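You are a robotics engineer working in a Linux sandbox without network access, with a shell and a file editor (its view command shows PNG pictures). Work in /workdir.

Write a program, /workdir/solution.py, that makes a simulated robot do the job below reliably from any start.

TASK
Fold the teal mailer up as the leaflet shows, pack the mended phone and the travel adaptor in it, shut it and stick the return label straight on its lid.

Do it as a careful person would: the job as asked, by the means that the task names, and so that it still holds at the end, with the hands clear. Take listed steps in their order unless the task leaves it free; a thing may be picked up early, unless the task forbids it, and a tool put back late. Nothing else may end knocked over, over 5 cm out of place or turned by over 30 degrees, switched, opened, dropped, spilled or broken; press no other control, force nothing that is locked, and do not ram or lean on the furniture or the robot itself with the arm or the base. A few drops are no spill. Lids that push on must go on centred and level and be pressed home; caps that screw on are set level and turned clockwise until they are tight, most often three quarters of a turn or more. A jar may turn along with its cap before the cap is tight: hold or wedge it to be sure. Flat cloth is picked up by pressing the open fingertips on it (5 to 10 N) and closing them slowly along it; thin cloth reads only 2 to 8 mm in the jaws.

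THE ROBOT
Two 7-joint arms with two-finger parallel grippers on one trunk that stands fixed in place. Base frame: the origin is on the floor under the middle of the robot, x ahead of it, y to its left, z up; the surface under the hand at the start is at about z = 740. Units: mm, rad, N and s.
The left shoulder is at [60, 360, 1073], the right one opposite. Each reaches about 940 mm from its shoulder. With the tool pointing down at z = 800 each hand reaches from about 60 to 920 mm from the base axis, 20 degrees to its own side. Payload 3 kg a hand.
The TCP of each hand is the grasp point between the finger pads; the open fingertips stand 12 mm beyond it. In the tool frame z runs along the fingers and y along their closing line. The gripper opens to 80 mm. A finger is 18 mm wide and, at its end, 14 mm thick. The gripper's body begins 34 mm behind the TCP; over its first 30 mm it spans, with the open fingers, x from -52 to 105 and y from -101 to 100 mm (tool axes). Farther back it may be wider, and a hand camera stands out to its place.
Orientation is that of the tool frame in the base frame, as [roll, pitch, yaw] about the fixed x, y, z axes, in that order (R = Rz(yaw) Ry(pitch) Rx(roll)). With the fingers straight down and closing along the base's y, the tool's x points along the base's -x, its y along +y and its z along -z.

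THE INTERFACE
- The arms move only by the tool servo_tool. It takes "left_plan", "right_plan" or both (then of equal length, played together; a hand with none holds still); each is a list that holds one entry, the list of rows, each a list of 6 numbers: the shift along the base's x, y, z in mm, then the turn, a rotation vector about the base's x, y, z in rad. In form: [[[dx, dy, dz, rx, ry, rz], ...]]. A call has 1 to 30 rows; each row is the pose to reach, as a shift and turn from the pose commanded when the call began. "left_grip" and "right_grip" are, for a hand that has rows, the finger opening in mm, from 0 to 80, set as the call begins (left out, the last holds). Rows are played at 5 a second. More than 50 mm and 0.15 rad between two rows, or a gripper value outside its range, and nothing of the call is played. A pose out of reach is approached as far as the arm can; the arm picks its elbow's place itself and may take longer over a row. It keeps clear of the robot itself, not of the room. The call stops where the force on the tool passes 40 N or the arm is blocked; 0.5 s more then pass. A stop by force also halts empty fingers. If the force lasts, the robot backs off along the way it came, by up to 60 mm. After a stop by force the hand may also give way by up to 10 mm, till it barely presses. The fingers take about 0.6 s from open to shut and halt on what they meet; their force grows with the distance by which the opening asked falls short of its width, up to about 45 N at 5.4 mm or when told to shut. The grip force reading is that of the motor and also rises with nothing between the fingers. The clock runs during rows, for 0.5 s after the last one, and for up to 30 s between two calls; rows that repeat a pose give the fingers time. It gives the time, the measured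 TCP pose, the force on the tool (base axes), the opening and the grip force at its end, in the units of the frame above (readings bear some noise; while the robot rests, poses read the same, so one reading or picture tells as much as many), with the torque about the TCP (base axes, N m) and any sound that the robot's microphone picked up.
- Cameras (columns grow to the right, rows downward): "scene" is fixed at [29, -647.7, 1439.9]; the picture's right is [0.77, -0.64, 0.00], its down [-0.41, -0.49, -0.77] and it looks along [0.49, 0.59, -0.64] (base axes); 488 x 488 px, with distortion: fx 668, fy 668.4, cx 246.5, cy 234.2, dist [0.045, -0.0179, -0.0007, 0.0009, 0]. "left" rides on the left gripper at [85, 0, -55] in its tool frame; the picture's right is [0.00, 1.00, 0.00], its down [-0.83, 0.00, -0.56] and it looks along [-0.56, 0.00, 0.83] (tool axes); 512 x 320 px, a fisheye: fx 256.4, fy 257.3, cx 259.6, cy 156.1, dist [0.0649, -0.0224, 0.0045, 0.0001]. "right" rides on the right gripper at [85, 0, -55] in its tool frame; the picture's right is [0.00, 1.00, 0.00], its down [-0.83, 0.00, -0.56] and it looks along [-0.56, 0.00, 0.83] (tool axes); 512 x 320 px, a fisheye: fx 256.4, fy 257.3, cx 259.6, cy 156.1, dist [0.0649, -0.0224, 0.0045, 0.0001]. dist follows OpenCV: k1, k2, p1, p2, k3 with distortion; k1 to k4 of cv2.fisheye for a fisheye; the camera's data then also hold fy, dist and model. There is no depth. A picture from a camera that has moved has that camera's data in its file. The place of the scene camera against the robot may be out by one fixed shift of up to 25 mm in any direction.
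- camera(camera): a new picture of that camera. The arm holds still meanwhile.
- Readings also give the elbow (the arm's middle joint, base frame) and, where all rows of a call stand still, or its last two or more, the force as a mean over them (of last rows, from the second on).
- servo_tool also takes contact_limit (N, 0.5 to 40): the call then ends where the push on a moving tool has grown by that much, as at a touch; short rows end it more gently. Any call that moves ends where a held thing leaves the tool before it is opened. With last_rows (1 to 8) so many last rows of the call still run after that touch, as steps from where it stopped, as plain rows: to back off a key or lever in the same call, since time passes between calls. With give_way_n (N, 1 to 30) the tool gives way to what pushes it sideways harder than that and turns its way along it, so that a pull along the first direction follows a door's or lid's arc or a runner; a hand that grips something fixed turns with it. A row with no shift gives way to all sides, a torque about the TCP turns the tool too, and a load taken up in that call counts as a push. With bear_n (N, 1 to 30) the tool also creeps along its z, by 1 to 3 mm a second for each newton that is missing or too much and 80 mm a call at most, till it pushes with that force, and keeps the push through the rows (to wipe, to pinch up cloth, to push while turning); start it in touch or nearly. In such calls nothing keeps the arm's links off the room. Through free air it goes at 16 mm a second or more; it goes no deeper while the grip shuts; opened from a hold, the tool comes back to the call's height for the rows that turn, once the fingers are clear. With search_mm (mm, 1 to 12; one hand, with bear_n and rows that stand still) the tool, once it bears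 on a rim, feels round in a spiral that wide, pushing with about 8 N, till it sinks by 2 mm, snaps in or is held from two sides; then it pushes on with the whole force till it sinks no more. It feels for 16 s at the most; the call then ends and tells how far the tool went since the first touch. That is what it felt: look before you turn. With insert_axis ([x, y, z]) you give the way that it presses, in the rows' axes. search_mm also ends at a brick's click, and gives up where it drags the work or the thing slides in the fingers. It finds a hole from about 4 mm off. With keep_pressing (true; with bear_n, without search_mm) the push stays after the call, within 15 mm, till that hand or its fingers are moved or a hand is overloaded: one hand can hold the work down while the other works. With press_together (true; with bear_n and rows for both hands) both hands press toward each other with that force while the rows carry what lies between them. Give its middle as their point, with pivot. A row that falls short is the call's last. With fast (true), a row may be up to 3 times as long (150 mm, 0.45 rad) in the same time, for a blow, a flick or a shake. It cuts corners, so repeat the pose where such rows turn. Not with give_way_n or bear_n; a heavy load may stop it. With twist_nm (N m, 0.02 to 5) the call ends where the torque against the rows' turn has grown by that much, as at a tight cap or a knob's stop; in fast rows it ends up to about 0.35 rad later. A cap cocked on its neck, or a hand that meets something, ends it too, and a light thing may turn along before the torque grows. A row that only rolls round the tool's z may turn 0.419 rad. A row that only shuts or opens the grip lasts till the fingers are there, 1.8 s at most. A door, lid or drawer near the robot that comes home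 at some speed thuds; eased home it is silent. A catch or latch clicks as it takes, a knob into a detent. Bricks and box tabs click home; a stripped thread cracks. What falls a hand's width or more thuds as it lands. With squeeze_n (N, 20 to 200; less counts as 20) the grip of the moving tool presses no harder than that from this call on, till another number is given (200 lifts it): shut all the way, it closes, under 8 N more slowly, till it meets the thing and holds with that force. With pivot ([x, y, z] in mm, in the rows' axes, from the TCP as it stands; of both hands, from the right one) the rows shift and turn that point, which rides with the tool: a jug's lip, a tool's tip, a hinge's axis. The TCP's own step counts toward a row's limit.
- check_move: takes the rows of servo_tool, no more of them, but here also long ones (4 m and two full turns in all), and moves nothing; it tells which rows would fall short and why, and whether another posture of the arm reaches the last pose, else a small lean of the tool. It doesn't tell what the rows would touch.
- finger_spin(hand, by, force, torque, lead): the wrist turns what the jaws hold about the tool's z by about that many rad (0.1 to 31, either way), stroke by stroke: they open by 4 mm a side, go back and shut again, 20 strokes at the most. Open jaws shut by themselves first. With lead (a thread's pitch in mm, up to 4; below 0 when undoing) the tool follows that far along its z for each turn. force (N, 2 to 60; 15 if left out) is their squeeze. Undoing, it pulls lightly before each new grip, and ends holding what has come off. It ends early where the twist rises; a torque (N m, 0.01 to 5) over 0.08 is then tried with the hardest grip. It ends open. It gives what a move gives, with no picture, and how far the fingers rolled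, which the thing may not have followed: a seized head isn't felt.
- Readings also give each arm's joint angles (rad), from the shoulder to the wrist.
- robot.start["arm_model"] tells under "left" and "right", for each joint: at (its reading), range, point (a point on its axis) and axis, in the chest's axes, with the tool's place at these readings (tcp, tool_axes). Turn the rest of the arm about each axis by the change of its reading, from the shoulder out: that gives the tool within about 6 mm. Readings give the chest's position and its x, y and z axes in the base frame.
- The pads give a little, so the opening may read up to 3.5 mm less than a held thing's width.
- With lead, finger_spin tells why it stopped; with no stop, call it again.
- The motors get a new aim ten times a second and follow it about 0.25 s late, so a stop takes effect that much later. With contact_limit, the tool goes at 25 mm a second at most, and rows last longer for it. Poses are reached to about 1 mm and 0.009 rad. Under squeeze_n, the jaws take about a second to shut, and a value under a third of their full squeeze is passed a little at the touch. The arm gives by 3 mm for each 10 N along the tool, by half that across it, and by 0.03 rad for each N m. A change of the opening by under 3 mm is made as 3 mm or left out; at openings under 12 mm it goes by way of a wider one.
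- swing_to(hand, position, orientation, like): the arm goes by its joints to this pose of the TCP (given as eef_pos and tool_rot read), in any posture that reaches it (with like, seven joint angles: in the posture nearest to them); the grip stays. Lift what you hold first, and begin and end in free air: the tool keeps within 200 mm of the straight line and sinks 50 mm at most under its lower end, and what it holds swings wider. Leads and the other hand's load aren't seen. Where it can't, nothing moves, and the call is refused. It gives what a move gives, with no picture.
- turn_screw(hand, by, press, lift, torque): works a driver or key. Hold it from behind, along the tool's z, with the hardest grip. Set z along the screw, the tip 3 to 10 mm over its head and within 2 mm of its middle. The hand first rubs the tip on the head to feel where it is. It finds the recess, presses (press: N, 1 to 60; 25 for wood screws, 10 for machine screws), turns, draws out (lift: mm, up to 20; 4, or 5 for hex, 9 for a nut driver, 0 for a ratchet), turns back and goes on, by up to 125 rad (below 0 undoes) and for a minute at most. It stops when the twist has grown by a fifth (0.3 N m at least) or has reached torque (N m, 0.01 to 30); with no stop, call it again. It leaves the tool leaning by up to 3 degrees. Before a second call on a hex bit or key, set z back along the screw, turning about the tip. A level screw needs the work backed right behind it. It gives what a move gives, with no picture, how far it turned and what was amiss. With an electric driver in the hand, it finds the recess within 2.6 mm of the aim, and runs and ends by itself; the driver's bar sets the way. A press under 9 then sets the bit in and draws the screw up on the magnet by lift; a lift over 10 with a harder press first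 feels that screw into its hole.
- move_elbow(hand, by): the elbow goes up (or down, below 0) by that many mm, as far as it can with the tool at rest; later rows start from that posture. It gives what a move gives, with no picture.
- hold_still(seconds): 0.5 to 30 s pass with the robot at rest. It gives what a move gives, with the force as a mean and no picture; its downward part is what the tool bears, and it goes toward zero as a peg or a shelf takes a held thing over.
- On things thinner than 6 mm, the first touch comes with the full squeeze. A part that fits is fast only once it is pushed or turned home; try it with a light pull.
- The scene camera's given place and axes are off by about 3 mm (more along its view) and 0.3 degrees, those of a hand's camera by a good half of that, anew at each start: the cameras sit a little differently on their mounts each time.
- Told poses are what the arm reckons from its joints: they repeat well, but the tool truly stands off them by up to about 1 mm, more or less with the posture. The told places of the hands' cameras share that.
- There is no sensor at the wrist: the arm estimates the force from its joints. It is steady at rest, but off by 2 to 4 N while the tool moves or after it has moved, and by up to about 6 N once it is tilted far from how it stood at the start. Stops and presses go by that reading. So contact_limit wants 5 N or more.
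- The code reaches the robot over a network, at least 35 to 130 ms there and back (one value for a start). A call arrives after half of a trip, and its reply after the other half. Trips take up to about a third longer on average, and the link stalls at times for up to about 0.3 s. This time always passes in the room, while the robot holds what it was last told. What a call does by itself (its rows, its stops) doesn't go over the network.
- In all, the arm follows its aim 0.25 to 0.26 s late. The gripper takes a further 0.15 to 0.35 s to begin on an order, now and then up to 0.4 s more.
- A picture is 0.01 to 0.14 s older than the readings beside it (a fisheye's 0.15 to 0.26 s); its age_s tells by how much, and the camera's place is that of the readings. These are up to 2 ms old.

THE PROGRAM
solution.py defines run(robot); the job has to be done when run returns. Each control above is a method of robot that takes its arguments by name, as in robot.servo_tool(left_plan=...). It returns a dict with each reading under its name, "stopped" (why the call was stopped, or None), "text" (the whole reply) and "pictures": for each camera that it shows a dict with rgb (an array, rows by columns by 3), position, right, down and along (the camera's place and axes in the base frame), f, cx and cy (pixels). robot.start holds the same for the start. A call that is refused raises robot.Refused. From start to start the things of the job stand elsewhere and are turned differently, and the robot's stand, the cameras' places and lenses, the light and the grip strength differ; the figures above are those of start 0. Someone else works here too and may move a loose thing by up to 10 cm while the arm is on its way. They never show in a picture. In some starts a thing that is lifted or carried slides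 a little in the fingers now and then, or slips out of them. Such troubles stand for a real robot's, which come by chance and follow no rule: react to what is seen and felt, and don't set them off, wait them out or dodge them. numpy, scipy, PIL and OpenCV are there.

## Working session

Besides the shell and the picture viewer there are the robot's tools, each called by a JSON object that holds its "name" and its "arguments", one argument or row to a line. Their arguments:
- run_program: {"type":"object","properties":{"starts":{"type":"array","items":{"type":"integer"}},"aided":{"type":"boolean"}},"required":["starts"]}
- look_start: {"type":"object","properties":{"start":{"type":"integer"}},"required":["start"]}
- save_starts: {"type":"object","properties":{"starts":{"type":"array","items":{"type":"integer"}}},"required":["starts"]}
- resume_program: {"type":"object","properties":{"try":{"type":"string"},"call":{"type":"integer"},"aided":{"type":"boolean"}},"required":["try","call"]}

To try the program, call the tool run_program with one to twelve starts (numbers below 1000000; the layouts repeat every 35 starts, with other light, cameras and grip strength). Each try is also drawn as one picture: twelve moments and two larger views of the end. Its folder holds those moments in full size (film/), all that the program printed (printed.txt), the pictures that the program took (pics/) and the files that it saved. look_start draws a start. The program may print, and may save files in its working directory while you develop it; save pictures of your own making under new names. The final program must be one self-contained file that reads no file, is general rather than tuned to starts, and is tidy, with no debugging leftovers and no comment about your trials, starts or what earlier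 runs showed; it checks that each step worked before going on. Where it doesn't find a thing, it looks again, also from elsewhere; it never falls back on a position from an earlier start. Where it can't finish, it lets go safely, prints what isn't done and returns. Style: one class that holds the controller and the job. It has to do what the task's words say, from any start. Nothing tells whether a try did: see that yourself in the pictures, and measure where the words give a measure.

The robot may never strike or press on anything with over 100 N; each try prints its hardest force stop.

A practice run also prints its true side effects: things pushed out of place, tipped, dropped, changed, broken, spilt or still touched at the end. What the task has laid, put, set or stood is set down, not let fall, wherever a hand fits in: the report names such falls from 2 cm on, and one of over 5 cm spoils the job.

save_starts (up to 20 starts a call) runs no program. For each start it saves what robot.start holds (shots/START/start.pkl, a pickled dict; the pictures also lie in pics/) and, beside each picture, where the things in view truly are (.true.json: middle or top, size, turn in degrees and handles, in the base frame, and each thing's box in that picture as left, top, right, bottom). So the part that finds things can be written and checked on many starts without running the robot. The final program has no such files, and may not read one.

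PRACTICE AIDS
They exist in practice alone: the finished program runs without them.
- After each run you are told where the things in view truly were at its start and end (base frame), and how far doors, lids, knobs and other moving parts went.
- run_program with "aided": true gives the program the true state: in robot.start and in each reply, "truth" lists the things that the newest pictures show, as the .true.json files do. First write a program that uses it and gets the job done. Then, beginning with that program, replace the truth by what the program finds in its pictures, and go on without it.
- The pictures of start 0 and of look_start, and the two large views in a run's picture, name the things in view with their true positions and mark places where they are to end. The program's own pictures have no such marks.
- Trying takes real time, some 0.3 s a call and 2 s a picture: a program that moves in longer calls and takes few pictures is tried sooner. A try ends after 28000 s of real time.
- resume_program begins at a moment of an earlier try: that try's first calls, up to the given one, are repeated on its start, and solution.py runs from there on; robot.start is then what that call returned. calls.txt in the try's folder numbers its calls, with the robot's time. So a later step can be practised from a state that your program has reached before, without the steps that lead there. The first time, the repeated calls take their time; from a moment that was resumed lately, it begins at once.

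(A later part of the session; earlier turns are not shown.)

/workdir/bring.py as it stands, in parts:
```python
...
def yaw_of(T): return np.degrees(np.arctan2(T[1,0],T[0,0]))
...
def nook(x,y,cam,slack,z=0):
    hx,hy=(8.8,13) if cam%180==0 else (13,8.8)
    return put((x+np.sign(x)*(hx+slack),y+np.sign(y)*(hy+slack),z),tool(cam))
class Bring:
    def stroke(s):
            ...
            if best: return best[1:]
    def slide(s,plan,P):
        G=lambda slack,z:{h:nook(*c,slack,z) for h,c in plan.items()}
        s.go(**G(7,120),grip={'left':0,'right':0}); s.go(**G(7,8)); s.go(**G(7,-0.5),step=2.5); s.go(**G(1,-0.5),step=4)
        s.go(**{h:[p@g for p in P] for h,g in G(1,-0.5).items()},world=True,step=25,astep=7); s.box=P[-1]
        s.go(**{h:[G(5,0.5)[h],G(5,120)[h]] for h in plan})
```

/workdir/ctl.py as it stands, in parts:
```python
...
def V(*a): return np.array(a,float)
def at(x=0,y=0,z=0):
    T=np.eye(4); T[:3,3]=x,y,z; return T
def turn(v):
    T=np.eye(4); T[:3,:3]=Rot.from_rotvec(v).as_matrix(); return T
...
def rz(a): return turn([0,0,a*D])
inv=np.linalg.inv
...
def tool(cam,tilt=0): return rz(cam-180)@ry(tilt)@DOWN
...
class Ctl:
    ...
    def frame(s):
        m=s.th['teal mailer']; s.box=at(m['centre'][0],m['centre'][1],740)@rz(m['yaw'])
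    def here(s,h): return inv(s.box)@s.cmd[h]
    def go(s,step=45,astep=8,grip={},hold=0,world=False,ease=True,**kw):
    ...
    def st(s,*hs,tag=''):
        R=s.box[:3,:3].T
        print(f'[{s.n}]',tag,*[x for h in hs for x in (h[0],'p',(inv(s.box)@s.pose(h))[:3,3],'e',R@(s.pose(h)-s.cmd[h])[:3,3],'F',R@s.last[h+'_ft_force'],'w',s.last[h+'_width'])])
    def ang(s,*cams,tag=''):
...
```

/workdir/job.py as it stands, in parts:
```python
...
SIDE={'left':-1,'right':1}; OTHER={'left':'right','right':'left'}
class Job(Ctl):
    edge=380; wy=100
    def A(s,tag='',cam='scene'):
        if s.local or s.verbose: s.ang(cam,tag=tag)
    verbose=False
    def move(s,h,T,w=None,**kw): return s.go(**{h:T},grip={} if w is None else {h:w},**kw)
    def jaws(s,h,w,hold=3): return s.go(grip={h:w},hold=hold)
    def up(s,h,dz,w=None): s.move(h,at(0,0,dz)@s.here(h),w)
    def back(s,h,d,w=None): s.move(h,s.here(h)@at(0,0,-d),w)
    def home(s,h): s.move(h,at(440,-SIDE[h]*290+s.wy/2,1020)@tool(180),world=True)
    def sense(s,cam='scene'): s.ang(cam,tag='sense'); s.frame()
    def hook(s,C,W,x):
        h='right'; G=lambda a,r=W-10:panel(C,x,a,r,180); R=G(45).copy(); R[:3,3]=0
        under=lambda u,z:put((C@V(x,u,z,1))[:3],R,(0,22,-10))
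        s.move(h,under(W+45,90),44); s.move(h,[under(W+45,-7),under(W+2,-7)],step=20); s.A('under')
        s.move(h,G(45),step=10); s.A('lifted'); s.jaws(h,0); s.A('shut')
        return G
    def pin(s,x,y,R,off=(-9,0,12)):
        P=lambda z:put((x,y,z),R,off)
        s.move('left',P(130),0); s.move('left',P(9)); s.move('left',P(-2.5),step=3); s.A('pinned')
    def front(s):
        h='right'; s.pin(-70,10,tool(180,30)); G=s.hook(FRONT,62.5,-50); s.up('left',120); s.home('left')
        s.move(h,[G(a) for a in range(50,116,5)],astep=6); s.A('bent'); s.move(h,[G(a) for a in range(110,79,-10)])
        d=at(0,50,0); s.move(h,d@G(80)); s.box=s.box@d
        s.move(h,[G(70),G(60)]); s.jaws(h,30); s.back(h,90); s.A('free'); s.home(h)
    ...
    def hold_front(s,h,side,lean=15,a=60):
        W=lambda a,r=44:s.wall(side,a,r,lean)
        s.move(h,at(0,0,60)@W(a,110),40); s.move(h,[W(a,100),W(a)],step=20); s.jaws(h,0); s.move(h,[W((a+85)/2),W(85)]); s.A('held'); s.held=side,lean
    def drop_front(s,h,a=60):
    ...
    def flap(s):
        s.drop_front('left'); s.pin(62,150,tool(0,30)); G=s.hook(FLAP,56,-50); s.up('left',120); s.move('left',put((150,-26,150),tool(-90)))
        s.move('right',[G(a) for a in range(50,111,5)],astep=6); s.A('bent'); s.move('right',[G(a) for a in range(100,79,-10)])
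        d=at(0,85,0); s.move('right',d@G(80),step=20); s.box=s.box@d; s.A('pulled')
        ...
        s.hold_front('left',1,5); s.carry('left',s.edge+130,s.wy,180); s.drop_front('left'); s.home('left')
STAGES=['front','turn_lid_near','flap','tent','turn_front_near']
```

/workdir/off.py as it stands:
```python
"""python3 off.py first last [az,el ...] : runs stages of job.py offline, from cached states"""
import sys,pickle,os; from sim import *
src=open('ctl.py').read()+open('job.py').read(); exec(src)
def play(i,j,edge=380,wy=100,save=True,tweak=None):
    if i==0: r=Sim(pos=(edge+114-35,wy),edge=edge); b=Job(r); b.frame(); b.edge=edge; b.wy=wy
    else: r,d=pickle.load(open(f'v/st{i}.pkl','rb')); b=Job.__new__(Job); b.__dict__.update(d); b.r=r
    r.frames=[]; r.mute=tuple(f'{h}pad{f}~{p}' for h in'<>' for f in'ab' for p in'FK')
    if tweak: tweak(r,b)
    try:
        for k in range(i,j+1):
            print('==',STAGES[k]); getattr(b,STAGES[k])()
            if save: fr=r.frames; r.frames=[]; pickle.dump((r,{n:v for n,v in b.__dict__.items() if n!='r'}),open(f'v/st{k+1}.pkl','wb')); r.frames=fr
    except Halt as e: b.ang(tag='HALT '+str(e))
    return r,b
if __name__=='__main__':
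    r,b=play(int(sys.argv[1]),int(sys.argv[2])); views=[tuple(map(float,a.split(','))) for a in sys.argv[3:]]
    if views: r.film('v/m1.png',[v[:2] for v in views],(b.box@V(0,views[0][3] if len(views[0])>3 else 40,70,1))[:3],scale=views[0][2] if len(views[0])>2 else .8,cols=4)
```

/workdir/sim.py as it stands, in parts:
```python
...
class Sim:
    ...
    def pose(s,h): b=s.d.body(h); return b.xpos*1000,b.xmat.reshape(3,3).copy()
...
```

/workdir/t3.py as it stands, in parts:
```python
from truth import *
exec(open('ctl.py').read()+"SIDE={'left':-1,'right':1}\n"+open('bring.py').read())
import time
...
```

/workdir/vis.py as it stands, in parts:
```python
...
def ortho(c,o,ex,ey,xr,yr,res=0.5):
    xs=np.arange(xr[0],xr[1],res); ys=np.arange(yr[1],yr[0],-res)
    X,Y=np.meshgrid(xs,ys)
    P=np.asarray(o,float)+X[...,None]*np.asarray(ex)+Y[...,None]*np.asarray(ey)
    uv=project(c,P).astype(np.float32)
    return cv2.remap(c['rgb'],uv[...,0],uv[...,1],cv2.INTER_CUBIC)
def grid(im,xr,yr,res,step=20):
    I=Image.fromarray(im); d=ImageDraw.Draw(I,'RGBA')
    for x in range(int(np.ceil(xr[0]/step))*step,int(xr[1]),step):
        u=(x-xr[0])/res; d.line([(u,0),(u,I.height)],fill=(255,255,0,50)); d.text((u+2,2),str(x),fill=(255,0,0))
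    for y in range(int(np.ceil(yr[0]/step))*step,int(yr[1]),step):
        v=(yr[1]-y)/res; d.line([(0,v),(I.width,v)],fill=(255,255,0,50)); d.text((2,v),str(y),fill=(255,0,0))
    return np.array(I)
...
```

```bash
cd /workdir && cat > mk.py <<'EOF'
"""python3 mk.py first last [run]  : builds solution.py for stages first..last (state from that run's folder)"""
import sys,glob,pickle,base64
first,last=sys.argv[1:3]; src=''.join(open(f).read() for f in('ctl.py','bring.py','job.py')); state=None
if len(sys.argv)>3:
    d=glob.glob(f'runs/{int(sys.argv[3]):03d}_*')[0]; raw=open(f'{d}/{first}.pkl','rb').read(); state=base64.b64encode(raw).decode()
    print('resume',d.split('/')[1],'call',pickle.loads(raw)['n'])
open('solution.py','w').write(src+f'''
import pickle,base64,traceback
STATE={state!r}
def run(robot):
    b=Job(robot); b.verbose=True
    if STATE: b.__dict__.update(pickle.loads(base64.b64decode(STATE)))
    try:
        for k in range(STAGES.index({first!r}),len(STAGES)+1):
            name=STAGES[k] if k<len(STAGES) else 'end'
            pickle.dump({{n:v for n,v in b.__dict__.items() if n not in('r','last')}},open(name+'.pkl','wb'))
            if k>STAGES.index({last!r}): break
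            print('==',name,b.n,round(b.last['clock'])); getattr(b,name)()
    except Halt as e: print('HALT',e,[l for l in traceback.format_exc().split('\\n') if 'line' in l][1][-30:]); b.st('left','right'); b.ang('scene')
''')
EOF
python3 - <<'EOF'
s=open('/workdir/job.py').read()
s=s.replace("class Job(Ctl):","class Job(Ctl,Bring):")
s=s.replace("    def hook(s,C,W,x):","""    def setup(s):
        s.edge,s.wy=397,68; s.frame(); s.things={}
        s.slide(*s.stroke()); s.A('slid'); s.home('right')
    def hook(s,C,W,x):""")
s=s.replace("STAGES=['front',","STAGES=['setup','front',")
s=s.replace("if s.local or s.verbose: s.ang(cam,tag=tag)","if s.local or s.verbose: s.ang(cam,tag=tag+' '+' '.join(f\"{h[0]}F{np.linalg.norm(s.last[h+'_ft_force']):.0f}w{s.last[h+'_width']:.0f}\" for h in SIDE))")
open('/workdir/job.py','w').write(s)
s=open('/workdir/off.py').read()
s=s.replace("open('ctl.py').read()+open('job.py').read()","open('ctl.py').read()+open('bring.py').read()+open('job.py').read()").replace("if i==0:","if i==1:")
open('/workdir/off.py','w').write(s)
EOF
python3 mk.py setup flap; head -5 runs/034_start22/calls.txt
```

```text
1 0.0 s camera
2 3.6 s servo_tool
3 5.2 s servo_tool
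4 6.7 s servo_tool
5 8.4 s servo_tool
```

{"name": "run_program", "arguments": {
  "starts": [33],
  "aided": true
}}

```text
start 33: the program ran to its end; ended at 4 s after 3 calls; force stops 1, the hardest at 113 N; side effects: none; picture: runs/036_start33/film.png
truly, at the start (base frame, mm): teal mailer middle [545.0, 33.0, 741.0], turned -99.0 degrees; mended phone middle [655.0, 378.0, 748.0], turned 86.0 degrees; teal mailer inside top [549.0, 32.0, 743.0], turned -99.0 degrees; travel adaptor middle [496.0, 517.0, 751.0], turned 148.0 degrees; return label middle [546.0, -275.0, 815.0], turned -81.0 degrees; label feeder middle [596.0, -267.0, 777.0], turned -81.0 degrees; teal mailer right lid wing middle [692.0, -92.0, 741.0], turned to 0.0 degrees (shut 90.0, open 0.0); teal mailer right back ear middle [609.0, -86.0, 741.0], turned to 0.0 degrees (shut 90.0, open 0.0); teal mailer right wall top middle [521.0, -120.0, 741.0], turned to -0.0 degrees (shut 90.0, open 0.0); teal mailer right outer wall middle [526.0, -86.0, 741.0], turned to -0.0 degrees (shut 90.0, open 0.0); teal mailer right inner wall middle [516.0, -154.0, 741.0], turned to -0.0 degrees (shut 90.0, open 0.0); teal mailer lid middle [707.0, 7.0, 741.0], turned to -0.0 degrees (shut 90.0, open 0.0); teal mailer left inner wall middle [574.0, 219.0, 741.0], turned to -0.0 degrees (shut 90.0, open 0.0); teal mailer back wall middle [627.0, 20.0, 741.0], turned to -0.0 degrees (shut 90.0, open 0.0); teal mailer left wall top middle [569.0, 186.0, 741.0], turned to -0.0 degrees (shut 90.0, open 0.0); teal mailer tuck flap middle [784.0, -5.0, 741.0], turned to -0.0 degrees (shut 90.0, open 0.0)
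truly, at the end (base frame, mm): teal mailer middle [545.0, 33.0, 741.0], turned -99.0 degrees; mended phone middle [655.0, 378.0, 748.0], turned 86.0 degrees; teal mailer inside top [549.0, 32.0, 743.0], turned -99.0 degrees; travel adaptor middle [496.0, 517.0, 751.0], turned 148.0 degrees; return label middle [546.0, -275.0, 815.0], turned -81.0 degrees; teal mailer left front ear middle [481.0, 152.0, 741.0], turned to -0.0 degrees (shut 90.0, open 0.0); teal mailer right back ear middle [609.0, -86.0, 741.0], turned to 0.0 degrees (shut 90.0, open 0.0); teal mailer left wall top middle [569.0, 186.0, 741.0], turned to -0.0 degrees (shut 90.0, open 0.0); teal mailer right wall top middle [521.0, -120.0, 741.0], turned to -0.0 degrees (shut 90.0, open 0.0); teal mailer left outer wall middle [564.0, 151.0, 741.0], turned to -0.0 degrees (shut 90.0, open 0.0); teal mailer right outer wall middle [526.0, -86.0, 741.0], turned to -0.0 degrees (shut 90.0, open 0.0); teal mailer left inner wall middle [574.0, 219.0, 741.0], turned to -0.0 degrees (shut 90.0, open 0.0); teal mailer right inner wall middle [516.0, -154.0, 741.0], turned to -0.0 degrees (shut 90.0, open 0.0); teal mailer right lid wing middle [692.0, -92.0, 741.0], turned to 0.0 degrees (shut 90.0, open 0.0); label feeder middle [596.0, -267.0, 777.0], turned -81.0 degrees; teal mailer back wall middle [627.0, 20.0, 741.0], turned to -0.0 degrees (shut 90.0, open 0.0)
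truly, parts that move: teal mailer right lid wing turns from 90 (shut) to 0 (open) degrees: 0 at the start, 0 to 0 on the way, 0 at the end; teal mailer right back ear turns from 90 (shut) to 0 (open) degrees: 0 at the start, 0 to 0 on the way, 0 at the end; teal mailer right wall top turns from 90 (shut) to 0 (open) degrees: -0 at the start, -0 to -0 on the way, -0 at the end; teal mailer right outer wall turns from 90 (shut) to 0 (open) degrees: -0 at the start, -0 to -0 on the way, -0 at the end; teal mailer right inner wall turns from 90 (shut) to 0 (open) degrees: -0 at the start, -0 to -0 on the way, -0 at the end; teal mailer lid turns from 90 (shut) to 0 (open) degrees: -0 at the start, -0 to -0 on the way, -0 at the end; teal mailer left inner wall turns from 90 (shut) to 0 (open) degrees: -0 at the start, -0 to -0 on the way, -0 at the end; teal mailer back wall turns from 90 (shut) to 0 (open) degrees: -0 at the start, -0 to -0 on the way, -0 at the end
== setup 0 0
   # 2 ['stopped in row 5 (right hand): the force on the tool passed its limit at 113 N (the readings are from after the stop); the commanded pose is now the measured one']
HALT stopped in row 5 (right hand): the force on the tool passed its limit at 113 N (the readings are from after the stop); the commanded pose is now the measured one lution.py", line 141, in setup
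[2]  l p [-152.4  -68.5   37.9] e [0. 0. 0.] F [-0.6  1.1  0.2] w 0.0 r p [151.3  69.4  40.4] e [0. 0. 0.] F [-1.2 -0.2  0.4] w 0.0
[3]  | base [0. 0. 1.] yaw -99.0 tilt 0
```

```bash
cd /workdir && python3 - <<'EOF'
s=open('/workdir/job.py').read()
s=s.replace("s.frame(); s.things={}\n        s.slide(*s.stroke()); s.A('slid'); s.home('right')","""s.frame(); P=lambda n:at(*s.th[n]['centre'][:2],740)@rz(s.th[n]['yaw'])
        s.things={'feeder':(P('return label')@at(0,39,0),V(60,72),True),'phone':(P('mended phone'),V(29,60),False),'adaptor':(P('travel adaptor'),V(21,23),False)}
        for k in range(4):
            if np.abs(s.box-at(s.edge+79,s.wy,740)@rz(-90)).max()>0.05: s.slide(*s.stroke()); s.A('slid')
        s.home('right')""")
open('/workdir/job.py','w').write(s)
EOF
python3 mk.py setup flap
```

```text
(no output)
```

{"name": "run_program", "arguments": {
  "starts": [33],
  "aided": true
}}

```text
start 33: the program ran to its end; ended at 7 s after 5 calls; force stops 1, the hardest at 40 N; side effects: none; picture: runs/037_start33/film.png
truly, at the start (base frame, mm): teal mailer middle [545.0, 33.0, 741.0], turned -99.0 degrees; mended phone middle [655.0, 378.0, 748.0], turned 86.0 degrees; teal mailer inside top [549.0, 32.0, 743.0], turned -99.0 degrees; travel adaptor middle [496.0, 517.0, 751.0], turned 148.0 degrees; return label middle [546.0, -275.0, 815.0], turned -81.0 degrees; label feeder middle [596.0, -267.0, 777.0], turned -81.0 degrees; teal mailer right lid wing middle [692.0, -92.0, 741.0], turned to 0.0 degrees (shut 90.0, open 0.0); teal mailer right back ear middle [609.0, -86.0, 741.0], turned to 0.0 degrees (shut 90.0, open 0.0); teal mailer right wall top middle [521.0, -120.0, 741.0], turned to -0.0 degrees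 (shut 90.0, open 0.0); teal mailer right outer wall middle [526.0, -86.0, 741.0], turned to -0.0 degrees (shut 90.0, open 0.0); teal mailer right inner wall middle [516.0, -154.0, 741.0], turned to -0.0 degrees (shut 90.0, open 0.0); teal mailer lid middle [707.0, 7.0, 741.0], turned to -0.0 degrees (shut 90.0, open 0.0); teal mailer left inner wall middle [574.0, 219.0, 741.0], turned to -0.0 degrees (shut 90.0, open 0.0); teal mailer back wall middle [627.0, 20.0, 741.0], turned to -0.0 degrees (shut 90.0, open 0.0); teal mailer left wall top middle [569.0, 186.0, 741.0], turned to -0.0 degrees (shut 90.0, open 0.0); teal mailer tuck flap middle [784.0, -5.0, 741.0], turned to -0.0 degrees (shut 90.0, open 0.0)
truly, at the end (base frame, mm): teal mailer middle [545.0, 33.0, 741.0], turned -99.0 degrees; mended phone middle [655.0, 378.0, 748.0], turned 86.0 degrees; teal mailer inside top [549.0, 32.0, 743.0], turned -99.0 degrees; travel adaptor middle [496.0, 517.0, 751.0], turned 148.0 degrees; return label middle [546.0, -275.0, 815.0], turned -81.0 degrees; teal mailer right front ear middle [448.0, -61.0, 741.0], turned to -0.0 degrees (shut 90.0, open 0.0); teal mailer left back ear middle [642.0, 126.0, 741.0], turned to 0.0 degrees (shut 90.0, open 0.0); teal mailer left wall top middle [569.0, 186.0, 741.0], turned to -0.0 degrees (shut 90.0, open 0.0); teal mailer right wall top middle [521.0, -120.0, 741.0], turned to -0.0 degrees (shut 90.0, open 0.0); teal mailer right outer wall middle [526.0, -86.0, 741.0], turned to -0.0 degrees (shut 90.0, open 0.0); teal mailer left outer wall middle [564.0, 151.0, 741.0], turned to -0.0 degrees (shut 90.0, open 0.0); teal mailer left inner wall middle [574.0, 219.0, 741.0], turned to -0.0 degrees (shut 90.0, open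 0.0); teal mailer right inner wall middle [516.0, -154.0, 741.0], turned to -0.0 degrees (shut 90.0, open 0.0); teal mailer left lid wing middle [723.0, 106.0, 741.0], turned to 0.0 degrees (shut 90.0, open 0.0); teal mailer front wall middle [463.0, 46.0, 741.0], turned to 0.0 degrees (shut 90.0, open 0.0); teal mailer back wall middle [627.0, 20.0, 741.0], turned to -0.0 degrees (shut 90.0, open 0.0)
truly, parts that move: teal mailer right lid wing turns from 90 (shut) to 0 (open) degrees: 0 at the start, 0 to 0 on the way, 0 at the end; teal mailer right back ear turns from 90 (shut) to 0 (open) degrees: 0 at the start, 0 to 0 on the way, 0 at the end; teal mailer right wall top turns from 90 (shut) to 0 (open) degrees: -0 at the start, -0 to -0 on the way, -0 at the end; teal mailer right outer wall turns from 90 (shut) to 0 (open) degrees: -0 at the start, -0 to -0 on the way, -0 at the end; teal mailer right inner wall turns from 90 (shut) to 0 (open) degrees: -0 at the start, -0 to -0 on the way, -0 at the end; teal mailer lid turns from 90 (shut) to 0 (open) degrees: -0 at the start, -0 to -0 on the way, -0 at the end; teal mailer left inner wall turns from 90 (shut) to 0 (open) degrees: -0 at the start, -0 to -0 on the way, -0 at the end; teal mailer back wall turns from 90 (shut) to 0 (open) degrees: -0 at the start, -0 to -0 on the way, -0 at the end
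== setup 0 0
   # 4 ['stopped in row 3 (right hand): the force on the tool passed its limit at 40 N (the readings are from after the stop); the commanded pose is now the measured one']
HALT stopped in row 3 (right hand): the force on the tool passed its limit at 40 N (the readings are from after the stop); the commanded pose is now the measured one lution.py", line 143, in setup
[4]  l p [-149.2   65.1   12.4] e [0. 0. 0.] F [ 0.2 -0.3  0.4] w 0.0 r p [148.7 -65.6  12.6] e [0. 0. 0.] F [ 0.3  0.9 -0.1] w 0.0
[5]  | base [0. 0. 1.] yaw -99.0 tilt 0
```

```bash
cd /workdir && cat runs/037_start33/calls.txt; ls runs/037_start33 runs/037_start33/film runs/037_start33/pics; python3 -c "
from vis import *
exec(open('ctl.py').read())
P=pickle.load(open('runs/035_start33/survey.pkl','rb'))
p=P['left']['pictures']['left']; B=at(545,33,743)@rz(-99)
im=ortho(p,B[:3,3],B[:3,0],B[:3,1],(-240,240),(-130,290),0.5); Image.fromarray(grid(im,(-240,240),(-130,290),0.5,20)).save('v/a.png')
"
```

```text
1 2.4 s servo_tool
2 4.1 s servo_tool
3 5.5 s servo_tool
4 6.8 s servo_tool
5 6.9 s camera
runs/037_start33:
calls.txt
film
film.png
pics
printed.txt
setup.pkl
solution.py

runs/037_start33/film:
00_0s.png
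01_0s.png
02_6s.png
03_6s.png
04_6s.png
05_6s.png
06_7s.png
07_7s.png
08_7s.png
09_7s.png
10_7s.png
11_7s.png

runs/037_start33/pics:
000_left.json
000_left.png
000_right.json
000_right.png
000_scene.json
000_scene.png
006_scene.json
006_scene.png
```

View /workdir/runs/037_start33/film.png

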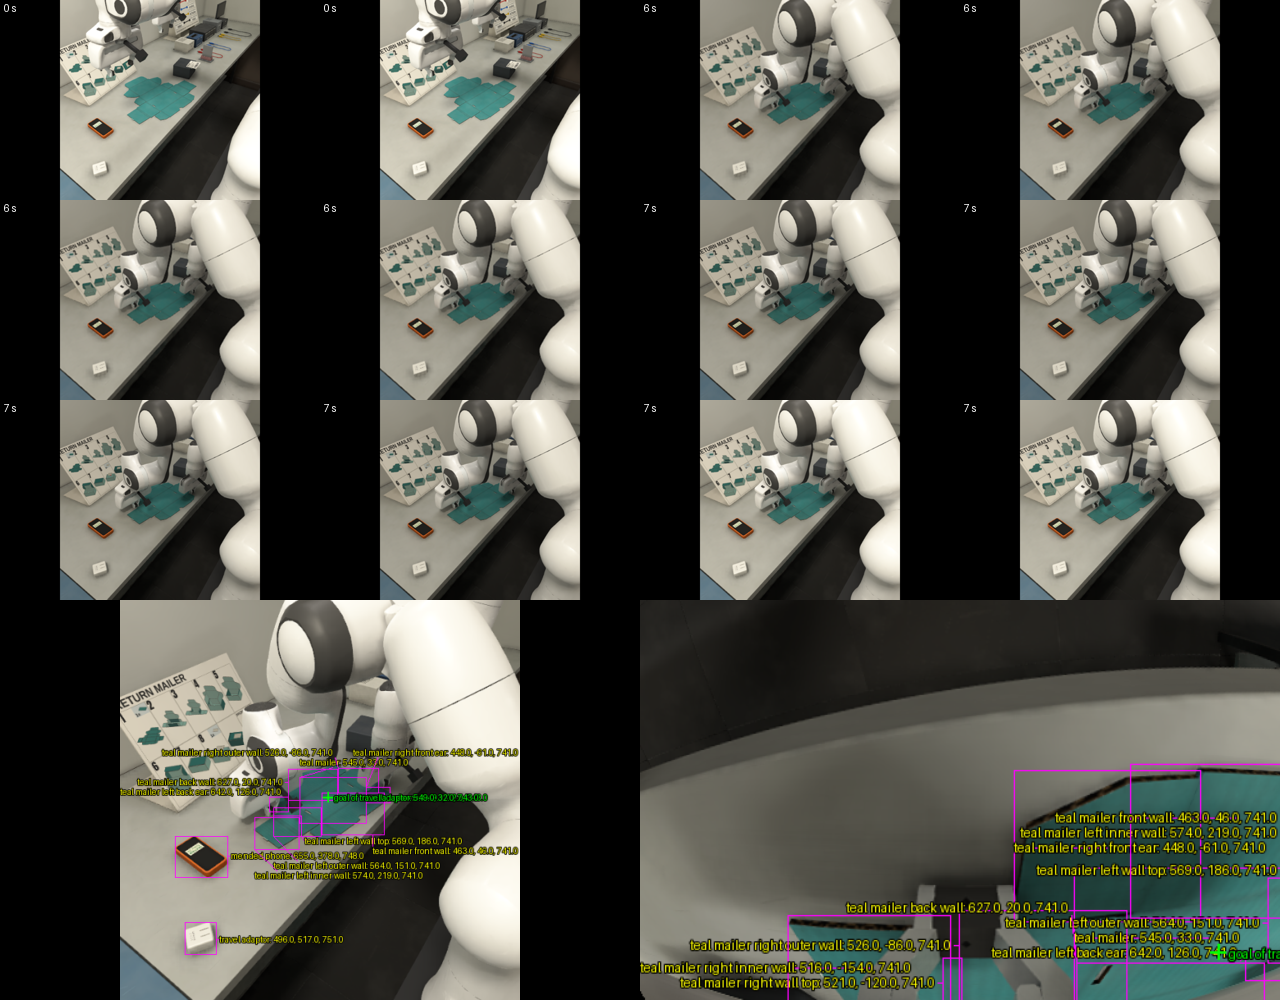

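```bash
cd /workdir && cat > e5.py <<'EOF'
def run(robot):
    b=Ctl(robot); b.box=at(545,33,740)@rz(-99); b.st('left','right')
    G=lambda sl,z:{'left':nook(-132,53,270,sl,z),'right':nook(132,-53,270,sl,z)}
    print([round(yaw_of(b.here(h))) for h in('left','right')],[round(yaw_of(g)) for g in G(1,0).values()])
    for sl in(7,5,4,3,2,1.5,1,0.5,0):
        try: b.go(**G(sl,-0.5),hold=1)
        except Halt: b.st('left','right'); break
        b.st('left','right',tag=sl)
    b.ang('right')
EOF
cat ctl.py bring.py e5.py > solution.py
```

```text
(no output)
```

{"name": "resume_program", "arguments": {
  "try": "037_start33",
  "call": 3,
  "aided": true
}}

```text
start 33: the program ran to its end; ended at 15 s after 10 calls; force stops 0; side effects: none; picture: runs/038_start33/film.png
truly, at the start (base frame, mm): teal mailer middle [545.0, 33.0, 741.0], turned -99.0 degrees; mended phone middle [655.0, 378.0, 748.0], turned 86.0 degrees; teal mailer inside top [549.0, 32.0, 743.0], turned -99.0 degrees; travel adaptor middle [496.0, 517.0, 751.0], turned 148.0 degrees; return label middle [546.0, -275.0, 815.0], turned -81.0 degrees; label feeder middle [596.0, -267.0, 777.0], turned -81.0 degrees; teal mailer right lid wing middle [692.0, -92.0, 741.0], turned to 0.0 degrees (shut 90.0, open 0.0); teal mailer right back ear middle [609.0, -86.0, 741.0], turned to 0.0 degrees (shut 90.0, open 0.0); teal mailer right wall top middle [521.0, -120.0, 741.0], turned to -0.0 degrees (shut 90.0, open 0.0); teal mailer right outer wall middle [526.0, -86.0, 741.0], turned to -0.0 degrees (shut 90.0, open 0.0); teal mailer right inner wall middle [516.0, -154.0, 741.0], turned to -0.0 degrees (shut 90.0, open 0.0); teal mailer lid middle [707.0, 7.0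, 741.0], turned to -0.0 degrees (shut 90.0, open 0.0); teal mailer left inner wall middle [574.0, 219.0, 741.0], turned to -0.0 degrees (shut 90.0, open 0.0); teal mailer back wall middle [627.0, 20.0, 741.0], turned to -0.0 degrees (shut 90.0, open 0.0); teal mailer left wall top middle [569.0, 186.0, 741.0], turned to -0.0 degrees (shut 90.0, open 0.0); teal mailer tuck flap middle [784.0, -5.0, 741.0], turned to -0.0 degrees (shut 90.0, open 0.0)
truly, at the end (base frame, mm): teal mailer middle [545.0, 33.0, 742.0], turned -99.0 degrees; mended phone middle [655.0, 378.0, 748.0], turned 86.0 degrees; teal mailer inside top [549.0, 32.0, 743.0], turned -99.0 degrees; travel adaptor middle [496.0, 517.0, 751.0], turned 148.0 degrees; return label middle [546.0, -275.0, 815.0], turned -81.0 degrees; teal mailer right front ear middle [448.0, -61.0, 742.0], turned to -0.0 degrees (shut 90.0, open 0.0); teal mailer left back ear middle [642.0, 126.0, 742.0], turned to 0.0 degrees (shut 90.0, open 0.0); teal mailer right wall top middle [521.0, -120.0, 742.0], turned to -0.0 degrees (shut 90.0, open 0.0); teal mailer left wall top middle [569.0, 186.0, 742.0], turned to -0.0 degrees (shut 90.0, open 0.0); teal mailer right outer wall middle [526.0, -86.0, 742.0], turned to 0.0 degrees (shut 90.0, open 0.0); teal mailer left outer wall middle [564.0, 151.0, 742.0], turned to 0.0 degrees (shut 90.0, open 0.0); teal mailer left inner wall middle [575.0, 219.0, 742.0], turned to -0.0 degrees (shut 90.0, open 0.0); teal mailer right inner wall middle [516.0, -154.0, 742.0], turned to -0.0 degrees (shut 90.0, open 0.0); teal mailer left lid wing middle [723.0, 106.0, 742.0], turned to 0.0 degrees (shut 90.0, open 0.0); teal mailer front wall middle [463.0, 46.0, 742.0], turned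 to 0.0 degrees (shut 90.0, open 0.0); teal mailer back wall middle [627.0, 20.0, 742.0], turned to -0.0 degrees (shut 90.0, open 0.0)
truly, parts that move: teal mailer right lid wing turns from 90 (shut) to 0 (open) degrees: 0 at the start, 0 to 0 on the way, 0 at the end; teal mailer right back ear turns from 90 (shut) to 0 (open) degrees: 0 at the start, 0 to 0 on the way, 0 at the end; teal mailer right wall top turns from 90 (shut) to 0 (open) degrees: -0 at the start, -0 to -0 on the way, -0 at the end; teal mailer right outer wall turns from 90 (shut) to 0 (open) degrees: -0 at the start, -0 to -0 on the way, 0 at the end; teal mailer right inner wall turns from 90 (shut) to 0 (open) degrees: -0 at the start, -0 to -0 on the way, -0 at the end; teal mailer lid turns from 90 (shut) to 0 (open) degrees: -0 at the start, -0 to -0 on the way, -0 at the end; teal mailer left inner wall turns from 90 (shut) to 0 (open) degrees: -0 at the start, -0 to -0 on the way, -0 at the end; teal mailer back wall turns from 90 (shut) to 0 (open) degrees: -0 at the start, -0 to -0 on the way, -0 at the end
[0]  l p [-152.2   68.5   12.4] e [0. 0. 0.] F [-1.2 -1.2  2.4] w 0.0 r p [151.7 -68.5  12.2] e [0. 0. 0.] F [ 0.4 -1.1  2.6] w 0.0
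[-90, -90] [-90, -90]
[1] 7 l p [-152.1   68.6   12.4] e [-0.1 -0.2  0.9] F [-0.8 -2.9  6.5] w 0.0 r p [151.9 -68.8  12.3] e [-0.1  0.   0.8] F [-1.5  0.9  3.1] w 0.0
[2] 5 l p [-152.    68.5   12.4] e [-2.   1.7  0.9] F [-4.2 -1.   5.8] w 0.0 r p [150.7 -67.3  12.4] e [ 0.7 -0.5  0.9] F [ 1.7 -2.3  5.3] w 0.0
[3] 4 l p [-151.1   67.4   12.2] e [-2.1  1.6  0.7] F [-4.1  0.4  6.9] w 0.0 r p [150.7 -67.3  12.4] e [ 1.7 -1.5  0.9] F [ 3.1 -3.2  6. ] w 0.0
[4] 3 l p [-149.8   66.2   12.4] e [-1.8  1.4  0.9] F [-3.7  2.8  4.5] w 0.0 r p [149.2 -66.   12.4] e [ 1.2 -1.2  0.9] F [ 3.1 -3.5  4.6] w 0.0
[5] 2 l p [-148.7   65.2   12.4] e [-1.7  1.4  0.9] F [-3.5  0.8  3.8] w 0.0 r p [147.6 -64.5  12.2] e [ 0.6 -0.7  0.7] F [ 2.9 -3.3  4.7] w 0.0
[6] 1.5 l p [-148.4   64.5   12.4] e [-1.9  1.2  0.9] F [-4.7  0.5  3.5] w 0.0 r p [147.6 -64.5  12.3] e [ 1.1 -1.2  0.8] F [ 3.5 -3.8  5. ] w 0.0
[7] 1 l p [-147.9   63.8   12.5] e [-1.9  1.   1. ] F [-2.8  1.4  3.8] w 0.0 r p [146.3 -63.1  12.2] e [ 0.3 -0.3  0.7] F [ 2.5 -1.9  3. ] w 0.0
[8] 0.5 l p [-147.8   63.9   12.5] e [-2.3  1.6  1. ] F [-2.8  1.2  4.1] w 0.0 r p [145.7 -62.4  12.2] e [ 0.2 -0.1  0.7] F [ 1.1 -1.9  3.6] w 0.0
[9] 0 l p [-147.4   63.5   12.5] e [-2.4  1.7  1. ] F [-4.2  1.1  3.8] w 0.0 r p [145.7 -62.4  12.2] e [ 0.7 -0.6  0.7] F [ 1.2 -1.7  3.7] w 0.0
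[10]  | base [0. 0. 2.] yaw -99.0 tilt 0
```

```bash
cd /workdir && python3 - <<'EOF'
s=open('/workdir/bring.py').read()
a=s.index("    def slide(")
s=s[:a]+'''    def slide(s,plan,P):
        low={h:0 for h in plan}; G=lambda slack,z:{h:nook(*c,slack,z+low[h]) for h,c in plan.items()}
        s.go(**G(7,120),grip={'left':0,'right':0}); s.go(**G(7,8)); s.go(**G(7,-0.7),step=2.5)
        low={h:s.pose(h)[2,3]-752 for h in plan}; s.go(**G(7,1)); s.go(**G(1,1),step=4)
        s.go(**{h:[p@g for p in P] for h,g in G(1,1).items()},world=True,step=20,astep=6); s.box=P[-1]
        s.go(**{h:[G(5,2)[h],G(5,120)[h]] for h in plan})
'''
open('/workdir/bring.py','w').write(s)
EOF
python3 mk.py setup flap
```

```text
(no output)
```

{"name": "run_program", "arguments": {
  "starts": [33],
  "aided": true
}}

```text
start 33: the program ran to its end; ended at 24 s after 15 calls; force stops 0; side effects: ret box is still touched; picture: runs/039_start33/film.png
truly, at the start (base frame, mm): teal mailer middle [545.0, 33.0, 741.0], turned -99.0 degrees; mended phone middle [655.0, 378.0, 748.0], turned 86.0 degrees; teal mailer inside top [549.0, 32.0, 743.0], turned -99.0 degrees; travel adaptor middle [496.0, 517.0, 751.0], turned 148.0 degrees; return label middle [546.0, -275.0, 815.0], turned -81.0 degrees; label feeder middle [596.0, -267.0, 777.0], turned -81.0 degrees; teal mailer right lid wing middle [692.0, -92.0, 741.0], turned to 0.0 degrees (shut 90.0, open 0.0); teal mailer right back ear middle [609.0, -86.0, 741.0], turned to 0.0 degrees (shut 90.0, open 0.0); teal mailer right wall top middle [521.0, -120.0, 741.0], turned to -0.0 degrees (shut 90.0, open 0.0); teal mailer right outer wall middle [526.0, -86.0, 741.0], turned to -0.0 degrees (shut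 90.0, open 0.0); teal mailer right inner wall middle [516.0, -154.0, 741.0], turned to -0.0 degrees (shut 90.0, open 0.0); teal mailer lid middle [707.0, 7.0, 741.0], turned to -0.0 degrees (shut 90.0, open 0.0); teal mailer left inner wall middle [574.0, 219.0, 741.0], turned to -0.0 degrees (shut 90.0, open 0.0); teal mailer back wall middle [627.0, 20.0, 741.0], turned to -0.0 degrees (shut 90.0, open 0.0); teal mailer left wall top middle [569.0, 186.0, 741.0], turned to -0.0 degrees (shut 90.0, open 0.0); teal mailer tuck flap middle [784.0, -5.0, 741.0], turned to -0.0 degrees (shut 90.0, open 0.0)
truly, at the end (base frame, mm): teal mailer middle [478.0, 68.0, 741.0], turned -89.0 degrees; mended phone middle [655.0, 378.0, 748.0], turned 86.0 degrees; teal mailer inside top [482.0, 68.0, 743.0], turned -89.0 degrees; travel adaptor middle [496.0, 517.0, 751.0], turned 148.0 degrees; return label middle [546.0, -275.0, 815.0], turned -81.0 degrees; teal mailer left outer wall middle [477.0, 188.0, 742.0], turned to 0.1 degrees (shut 90.0, open 0.0); teal mailer left back ear middle [559.0, 176.0, 742.0], turned to 0.2 degrees (shut 90.0, open 0.0); teal mailer left wall top middle [477.0, 223.0, 742.0], turned to 0.0 degrees (shut 90.0, open 0.0); teal mailer left front ear middle [396.0, 174.0, 742.0], turned to 0.1 degrees (shut 90.0, open 0.0); teal mailer back wall middle [561.0, 69.0, 742.0], turned to 0.0 degrees (shut 90.0, open 0.0); teal mailer front wall middle [396.0, 67.0, 741.0], turned to -0.0 degrees (shut 90.0, open 0.0); teal mailer left inner wall middle [476.0, 257.0, 742.0], turned to -0.0 degrees (shut 90.0, open 0.0); teal mailer right front ear middle [398.0, -41.0, 742.0], turned to 1.4 degrees (shut 90.0, open 0.0); teal mailer left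 lid wing middle [642.0, 169.0, 742.0], turned to 0.0 degrees (shut 90.0, open 0.0); teal mailer lid middle [643.0, 69.0, 742.0], turned to 0.0 degrees (shut 90.0, open 0.0); teal mailer right outer wall middle [479.0, -52.0, 741.0], turned to -0.0 degrees (shut 90.0, open 0.0)
truly, parts that move: teal mailer right lid wing turns from 90 (shut) to 0 (open) degrees: 0 at the start, 0 to 0 on the way, 0 at the end; teal mailer right back ear turns from 90 (shut) to 0 (open) degrees: 0 at the start, 0 to 0.1 on the way, 0.1 at the end; teal mailer right wall top turns from 90 (shut) to 0 (open) degrees: -0 at the start, -0 to -0 on the way, 0 at the end; teal mailer right outer wall turns from 90 (shut) to 0 (open) degrees: -0 at the start, -0 to 0.1 on the way, -0 at the end; teal mailer right inner wall turns from 90 (shut) to 0 (open) degrees: -0 at the start, -0 to -0 on the way, 0 at the end; teal mailer lid turns from 90 (shut) to 0 (open) degrees: -0 at the start, -0 to -0 on the way, 0 at the end; teal mailer left inner wall turns from 90 (shut) to 0 (open) degrees: -0 at the start, -0 to -0 on the way, -0 at the end; teal mailer back wall turns from 90 (shut) to 0 (open) degrees: -0 at the start, -0 to -0 on the way, 0 at the end
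== setup 0 0
[8] slid lF2w0 rF1w0 | base [0. 2. 2.] yaw -89.0 tilt 0
== front 9 14
[13] pinned lF13w0 rF2w0 | base [0. 2. 1.] yaw -89.0 tilt 0
   # 14 ['right hand out of reach, approached as far as the arm can: row 14 (row 14: the arm would meet the other arm; short by 9.0 mm and 0.052 rad)']
HALT None lution.py", line 156, in front
[14]  l p [-71.7   9.9  17.9] e [ 0.1 -0.1  5.5] F [-2.7 -4.7 12. ] w 0.0 r p [  59.9 -133.4  107.1] e [0. 0. 0.] F [ 2.9 -0.5  1.4] w 43.9
[15]  | base [0. 2. 1.] yaw -89.0 tilt 0
```

```bash
cd /workdir && python3 - <<'EOF'
s=open('/workdir/job.py').read()
s=s.replace("s.pin(-70,10,tool(180,30))","s.pin(-70,10,tool(0,30))").replace("s.pin(62,150,tool(0,30))","s.pin(62,150,tool(180,30))")
open('/workdir/job.py','w').write(s)
EOF
python3 off.py 1 5 | cut -c1-260
```

```text
== front
[4] pinned lF17w-0 rF0w80 | base [ 0.  -0.   1.5] yaw -90.0 tilt 0 | <fina~base:9 <finb~base:9 | l:j4 0.35 r:j4 0.98 gap 157CP
[7] under lF17w-0 rF0w44 | base [-0.  -0.   1.5] yaw -90.0 tilt 0 | <fina~base:9 <finb~base:9 | l:j4 0.62 r:j4 0.59 gap 69CP
[9] lifted lF17w-0 rF3w44 F=25 | base [-0.  -0.   1.5] yaw -90.0 tilt 0 | <fina~base:9 <finb~base:9 >fina~F:2 | l:j4 0.62 r:j4 0.72 gap 68CP
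[11] shut lF17w-0 rF1w2 F=44 | base [0.3 0.6 1.5] yaw -89.6 tilt 0 | <fina~base:9 <finb~base:9 | l:j4 0.62 r:j4 0.72 gap 71CP
[15] bent lF0w-0 rF4w2 F=114 | base [0.3 0.6 1.5] yaw -89.8 tilt 0 | <fina~base:3 <finb~base:2 | l:j4 0.37 r:j4 0.72 gap 65CP
[21] free lF0w-0 rF0w30 F=60 | base [0.5 0.3 1.5] yaw -90.0 tilt 0 |  | l:j4 0.37 r:j4 0.66 gap 143PL
== turn_lid_near
[27] held lF1w2 rF0w30 F=84 | base [0.5 0.2 1.6] yaw -90.0 tilt 0 |  | l:j7 0.02 r:j4 0.37 gap 111LP
[31] carried lF2w2 rF0w30 F=84 | base [-0.   0.4  1.8] yaw 90.2 tilt 0 |  | l:j4 0.55 r:j4 0.42 gap 125LP
== flap
[39] pinned lF17w-0 rF0w30 F=60 | base [ 0.1 -0.   2.4] yaw 90.0 tilt 1 | <fina~L:9 <finb~L:9 | l:j1 0.33 r:j4 0.42 gap 225FP
[42] under lF17w-0 rF0w44 F=60 | base [ 0.1 -0.   2.4] yaw 90.0 tilt 1 | <fina~L:9 <finb~L:9 | l:j4 0.59 r:j4 0.28 gap 27FL
[44] lifted lF17w-0 rF2w44 F=60 K=23 | base [0.1 0.  2.3] yaw 90.0 tilt 1 | <fina~L:9 <finb~L:9 >fina~K:1 | l:j4 0.60 r:j4 0.71 gap 61CP
[46] shut lF17w-0 rF1w2 F=60 K=44 | base [ 1.3 -0.8  2.3] yaw 90.5 tilt 1 | <fina~L:9 <finb~L:8 | l:j4 0.60 r:j4 0.71 gap 63CP
[50] bent lF0w-0 rF4w2 F=60 K=109 | base [ 0.2 -0.4  2.1] yaw 90.2 tilt 1 | <fina~L:3 <finb~L:2 | l:j7 0.02 MISS 205 r:j4 0.71 gap -12FL
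[53] pulled lF0w-0 rF2w2 F=59 K=79 | base [-1.  -0.9  1.6] yaw 90.0 tilt 0 |  | l:j7 0.02 MISS 205 r:j4 0.64 gap -33FL
== tent
[57] pinned lF27w-0 rF2w2 F=59 K=79 | base [-1.  -0.8  1.5] yaw 90.0 tilt 0 | <finb~base:27 | l:j7 0.02 MISS 232 r:j4 0.64 gap -22FL
[59] pried lF27w-0 rF12w2 B=17 F=59 L=-42 K=106 | base [-1.  -0.6  1.5] yaw 90.0 tilt 0 | <finb~base:27 | l:j7 0.02 MISS 200 r:j4 0.65 gap -9FLTraceback (most recent call last):
  File "/workdir/off.py", line 16, in <module>
    r,b=play(int(sys.argv[1]),int(sys.argv[2])); views=[tuple(map(float,a.split(','))) for a in sys.argv[3:]]
        ~~~~^^^^^^^^^^^^^^^^^^^^^^^^^^^^^^^^^^^
  File "/workdir/off.py", line 11, in play
    print('==',STAGES[k]); getattr(b,STAGES[k])()
                           ~~~~~~~~~~~~~~~~~~~~^^
  File "<string>", line 183, in tent
  File "<string>", line 132, in A
TypeError: can only concatenate tuple (not "str") to tuple
```

```bash
cd /workdir && python3 - <<'EOF'
s=open('/workdir/job.py').read()
s=s.replace("tag=tag+' '+","tag=str(tag)+' '+")
s=s.replace("    def jaws(","""    def way(s,h,T):
        a=s.here(h); low=45 if h=='left' else 85; az=lambda Q:(yaw_of(s.box@Q@rz(90))+90-low)%360; d=az(T)-az(a)
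        v=Rot.from_matrix((rz(-d)@T@inv(a))[:3,:3]).as_rotvec(); W=[rz(d*t)@turn(v*t)@a for t in np.linspace(0,1,7)[1:]]
        for t,Q in zip(np.linspace(0,1,7)[1:],W): Q[:3,3]=a[:3,3]+(T-a)[:3,3]*t
        return W
    def fly(s,h,T,w=None): s.move(h,s.way(h,T),w)
    def jaws(""")
s=s.replace("s.move(h,at(440,-SIDE[h]*290+s.wy/2,1020)@tool(180),world=True)","s.fly(h,inv(s.box)@at(440,-SIDE[h]*290+s.wy/2,1020)@tool(180))")
s=s.replace("s.move('left',P(130),0)","s.fly('left',P(130),0)").replace("s.move(h,under(W+45,90),44)","s.fly(h,under(W+45,90),44)").replace("s.move(h,at(0,0,60)@W(a,110),40)","s.fly(h,at(0,0,60)@W(a,110),40)")
open('/workdir/job.py','w').write(s)
EOF
python3 off.py 1 5 | cut -c1-260
```

```text
== front
[4] pinned lF17w-0 rF0w80 | base [ 0.  -0.   1.5] yaw -90.0 tilt 0 | <fina~base:9 <finb~base:9 | l:j4 0.36 r:j4 0.98 gap 157CP
[7] under lF17w-0 rF0w44 | base [-0.  -0.   1.5] yaw -90.0 tilt 0 | <fina~base:9 <finb~base:9 | l:j4 0.61 r:j4 0.59 gap 69CP
[9] lifted lF17w-0 rF3w44 F=25 | base [-0.  -0.   1.5] yaw -90.0 tilt 0 | <fina~base:9 <finb~base:9 >fina~F:2 | l:j4 0.62 r:j4 0.72 gap 68CP
[11] shut lF17w-0 rF1w2 F=44 | base [0.3 0.6 1.5] yaw -89.6 tilt 0 | <fina~base:9 <finb~base:9 | l:j4 0.62 r:j4 0.72 gap 71CP
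[15] bent lF0w-0 rF4w2 F=114 | base [0.3 0.6 1.5] yaw -89.8 tilt 0 | <fina~base:3 <finb~base:2 | l:j4 0.37 r:j4 0.72 gap 65CP
[21] free lF0w-0 rF0w30 F=60 | base [0.5 0.3 1.5] yaw -90.0 tilt 0 |  | l:j4 0.37 r:j4 0.66 gap 143PL
== turn_lid_near
[27] held lF1w2 rF0w30 F=84 | base [0.5 0.2 1.6] yaw -90.0 tilt 0 |  | l:j7 0.02 r:j4 0.42 gap 111LP
[31] carried lF2w2 rF0w30 F=84 | base [-0.   0.4  1.8] yaw 90.2 tilt 0 |  | l:j4 0.55 r:j4 0.42 gap 125LP
== flap
[39] pinned lF17w-0 rF0w30 F=60 | base [ 0.1 -0.   2.4] yaw 90.0 tilt 1 | <fina~L:9 <finb~L:9 | l:j1 0.33 r:j4 0.42 gap 225FP
[42] under lF17w-0 rF0w44 F=60 | base [ 0.1 -0.   2.3] yaw 90.0 tilt 1 | <fina~L:9 <finb~L:9 | l:j4 0.59 r:j4 0.38 gap 7FL
[44] lifted lF17w-0 rF1w44 F=60 K=23 | base [0.1 0.  2.3] yaw 90.0 tilt 1 | <fina~L:9 <finb~L:9 >fina~K:1 | l:j4 0.60 r:j4 0.72 gap 61CP
[46] shut lF17w-0 rF1w2 F=60 K=44 | base [ 1.3 -0.8  2.3] yaw 90.5 tilt 1 | <fina~L:9 <finb~L:8 | l:j4 0.60 r:j4 0.72 gap 63CP
[50] bent lF0w-0 rF4w2 F=60 K=109 | base [ 0.2 -0.4  2.1] yaw 90.2 tilt 1 | <fina~L:3 <finb~L:2 | l:j7 0.02 MISS 205 r:j4 0.72 gap -12FL
[53] pulled lF0w-0 rF2w2 F=59 K=79 | base [-1.  -0.9  1.6] yaw 90.0 tilt 0 |  | l:j7 0.02 MISS 205 r:j4 0.64 gap -33FL
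== tent
[57] pinned lF27w-0 rF2w2 F=59 K=79 | base [-1.  -0.8  1.5] yaw 90.0 tilt 0 | <finb~base:27 | l:j7 0.02 MISS 232 r:j4 0.63 gap -22FL
[59] pried lF27w-0 rF12w2 B=17 F=59 L=-42 K=106 | base [-1.  -0.6  1.5] yaw 90.0 tilt 0 | <finb~base:27 | l:j7 0.02 MISS 200 r:j4 0.64 gap -9FL
[61] (46, -66, 85) lF27w-0 rF9w2 B=41 F=59 L=-59 K=83 | base [-0.8 -1.8  1.5] yaw 90.3 tilt 0 | <finb~base:28 | l:j7 0.02 MISS 200 r:j4 0.65 gap -2FL
[63] (90, -92, 60) lF27w-0 rF8w2 B=85 F=59 L=-87 K=60 | base [-0.8 -2.1  1.5] yaw 90.4 tilt 0 | <finb~base:27 | l:j7 0.02 MISS 200 r:j4 0.63 gap -17FL
[65] (139, -126, 45) lF27w-0 rF10w2 B=132 F=59 L=-121 K=48 | base [-0.7 -2.6  1.5] yaw 90.6 tilt 0 | <finb~base:27 | l:j7 0.02 MISS 200 r:j4 0.65 gap -33FL
[71] free lF0w-0 rF0w30 B=67 F=59 L=-61 K=57 | base [-0.6 -2.2  1.5] yaw 90.4 tilt 0 | <finb~base:27 | l:j7 0.02 MISS 232 r:j4 0.40 gap -68FL
== turn_front_near
[77] held lF2w2 rF0w30 B=65 F=84 L=-61 K=57 | base [ 0.1 -0.   2. ] yaw 90.1 tilt 1 |  | l:j7 0.02 MISS 182 r:j4 0.42 gap 184FP
[81] carried lF2w2 rF0w30 B=62 F=84 L=-58 K=57 | base [0.2 0.4 2.2] yaw -90.1 tilt 1 |  | l:j4 0.49 r:j4 0.42 gap 110LP
```

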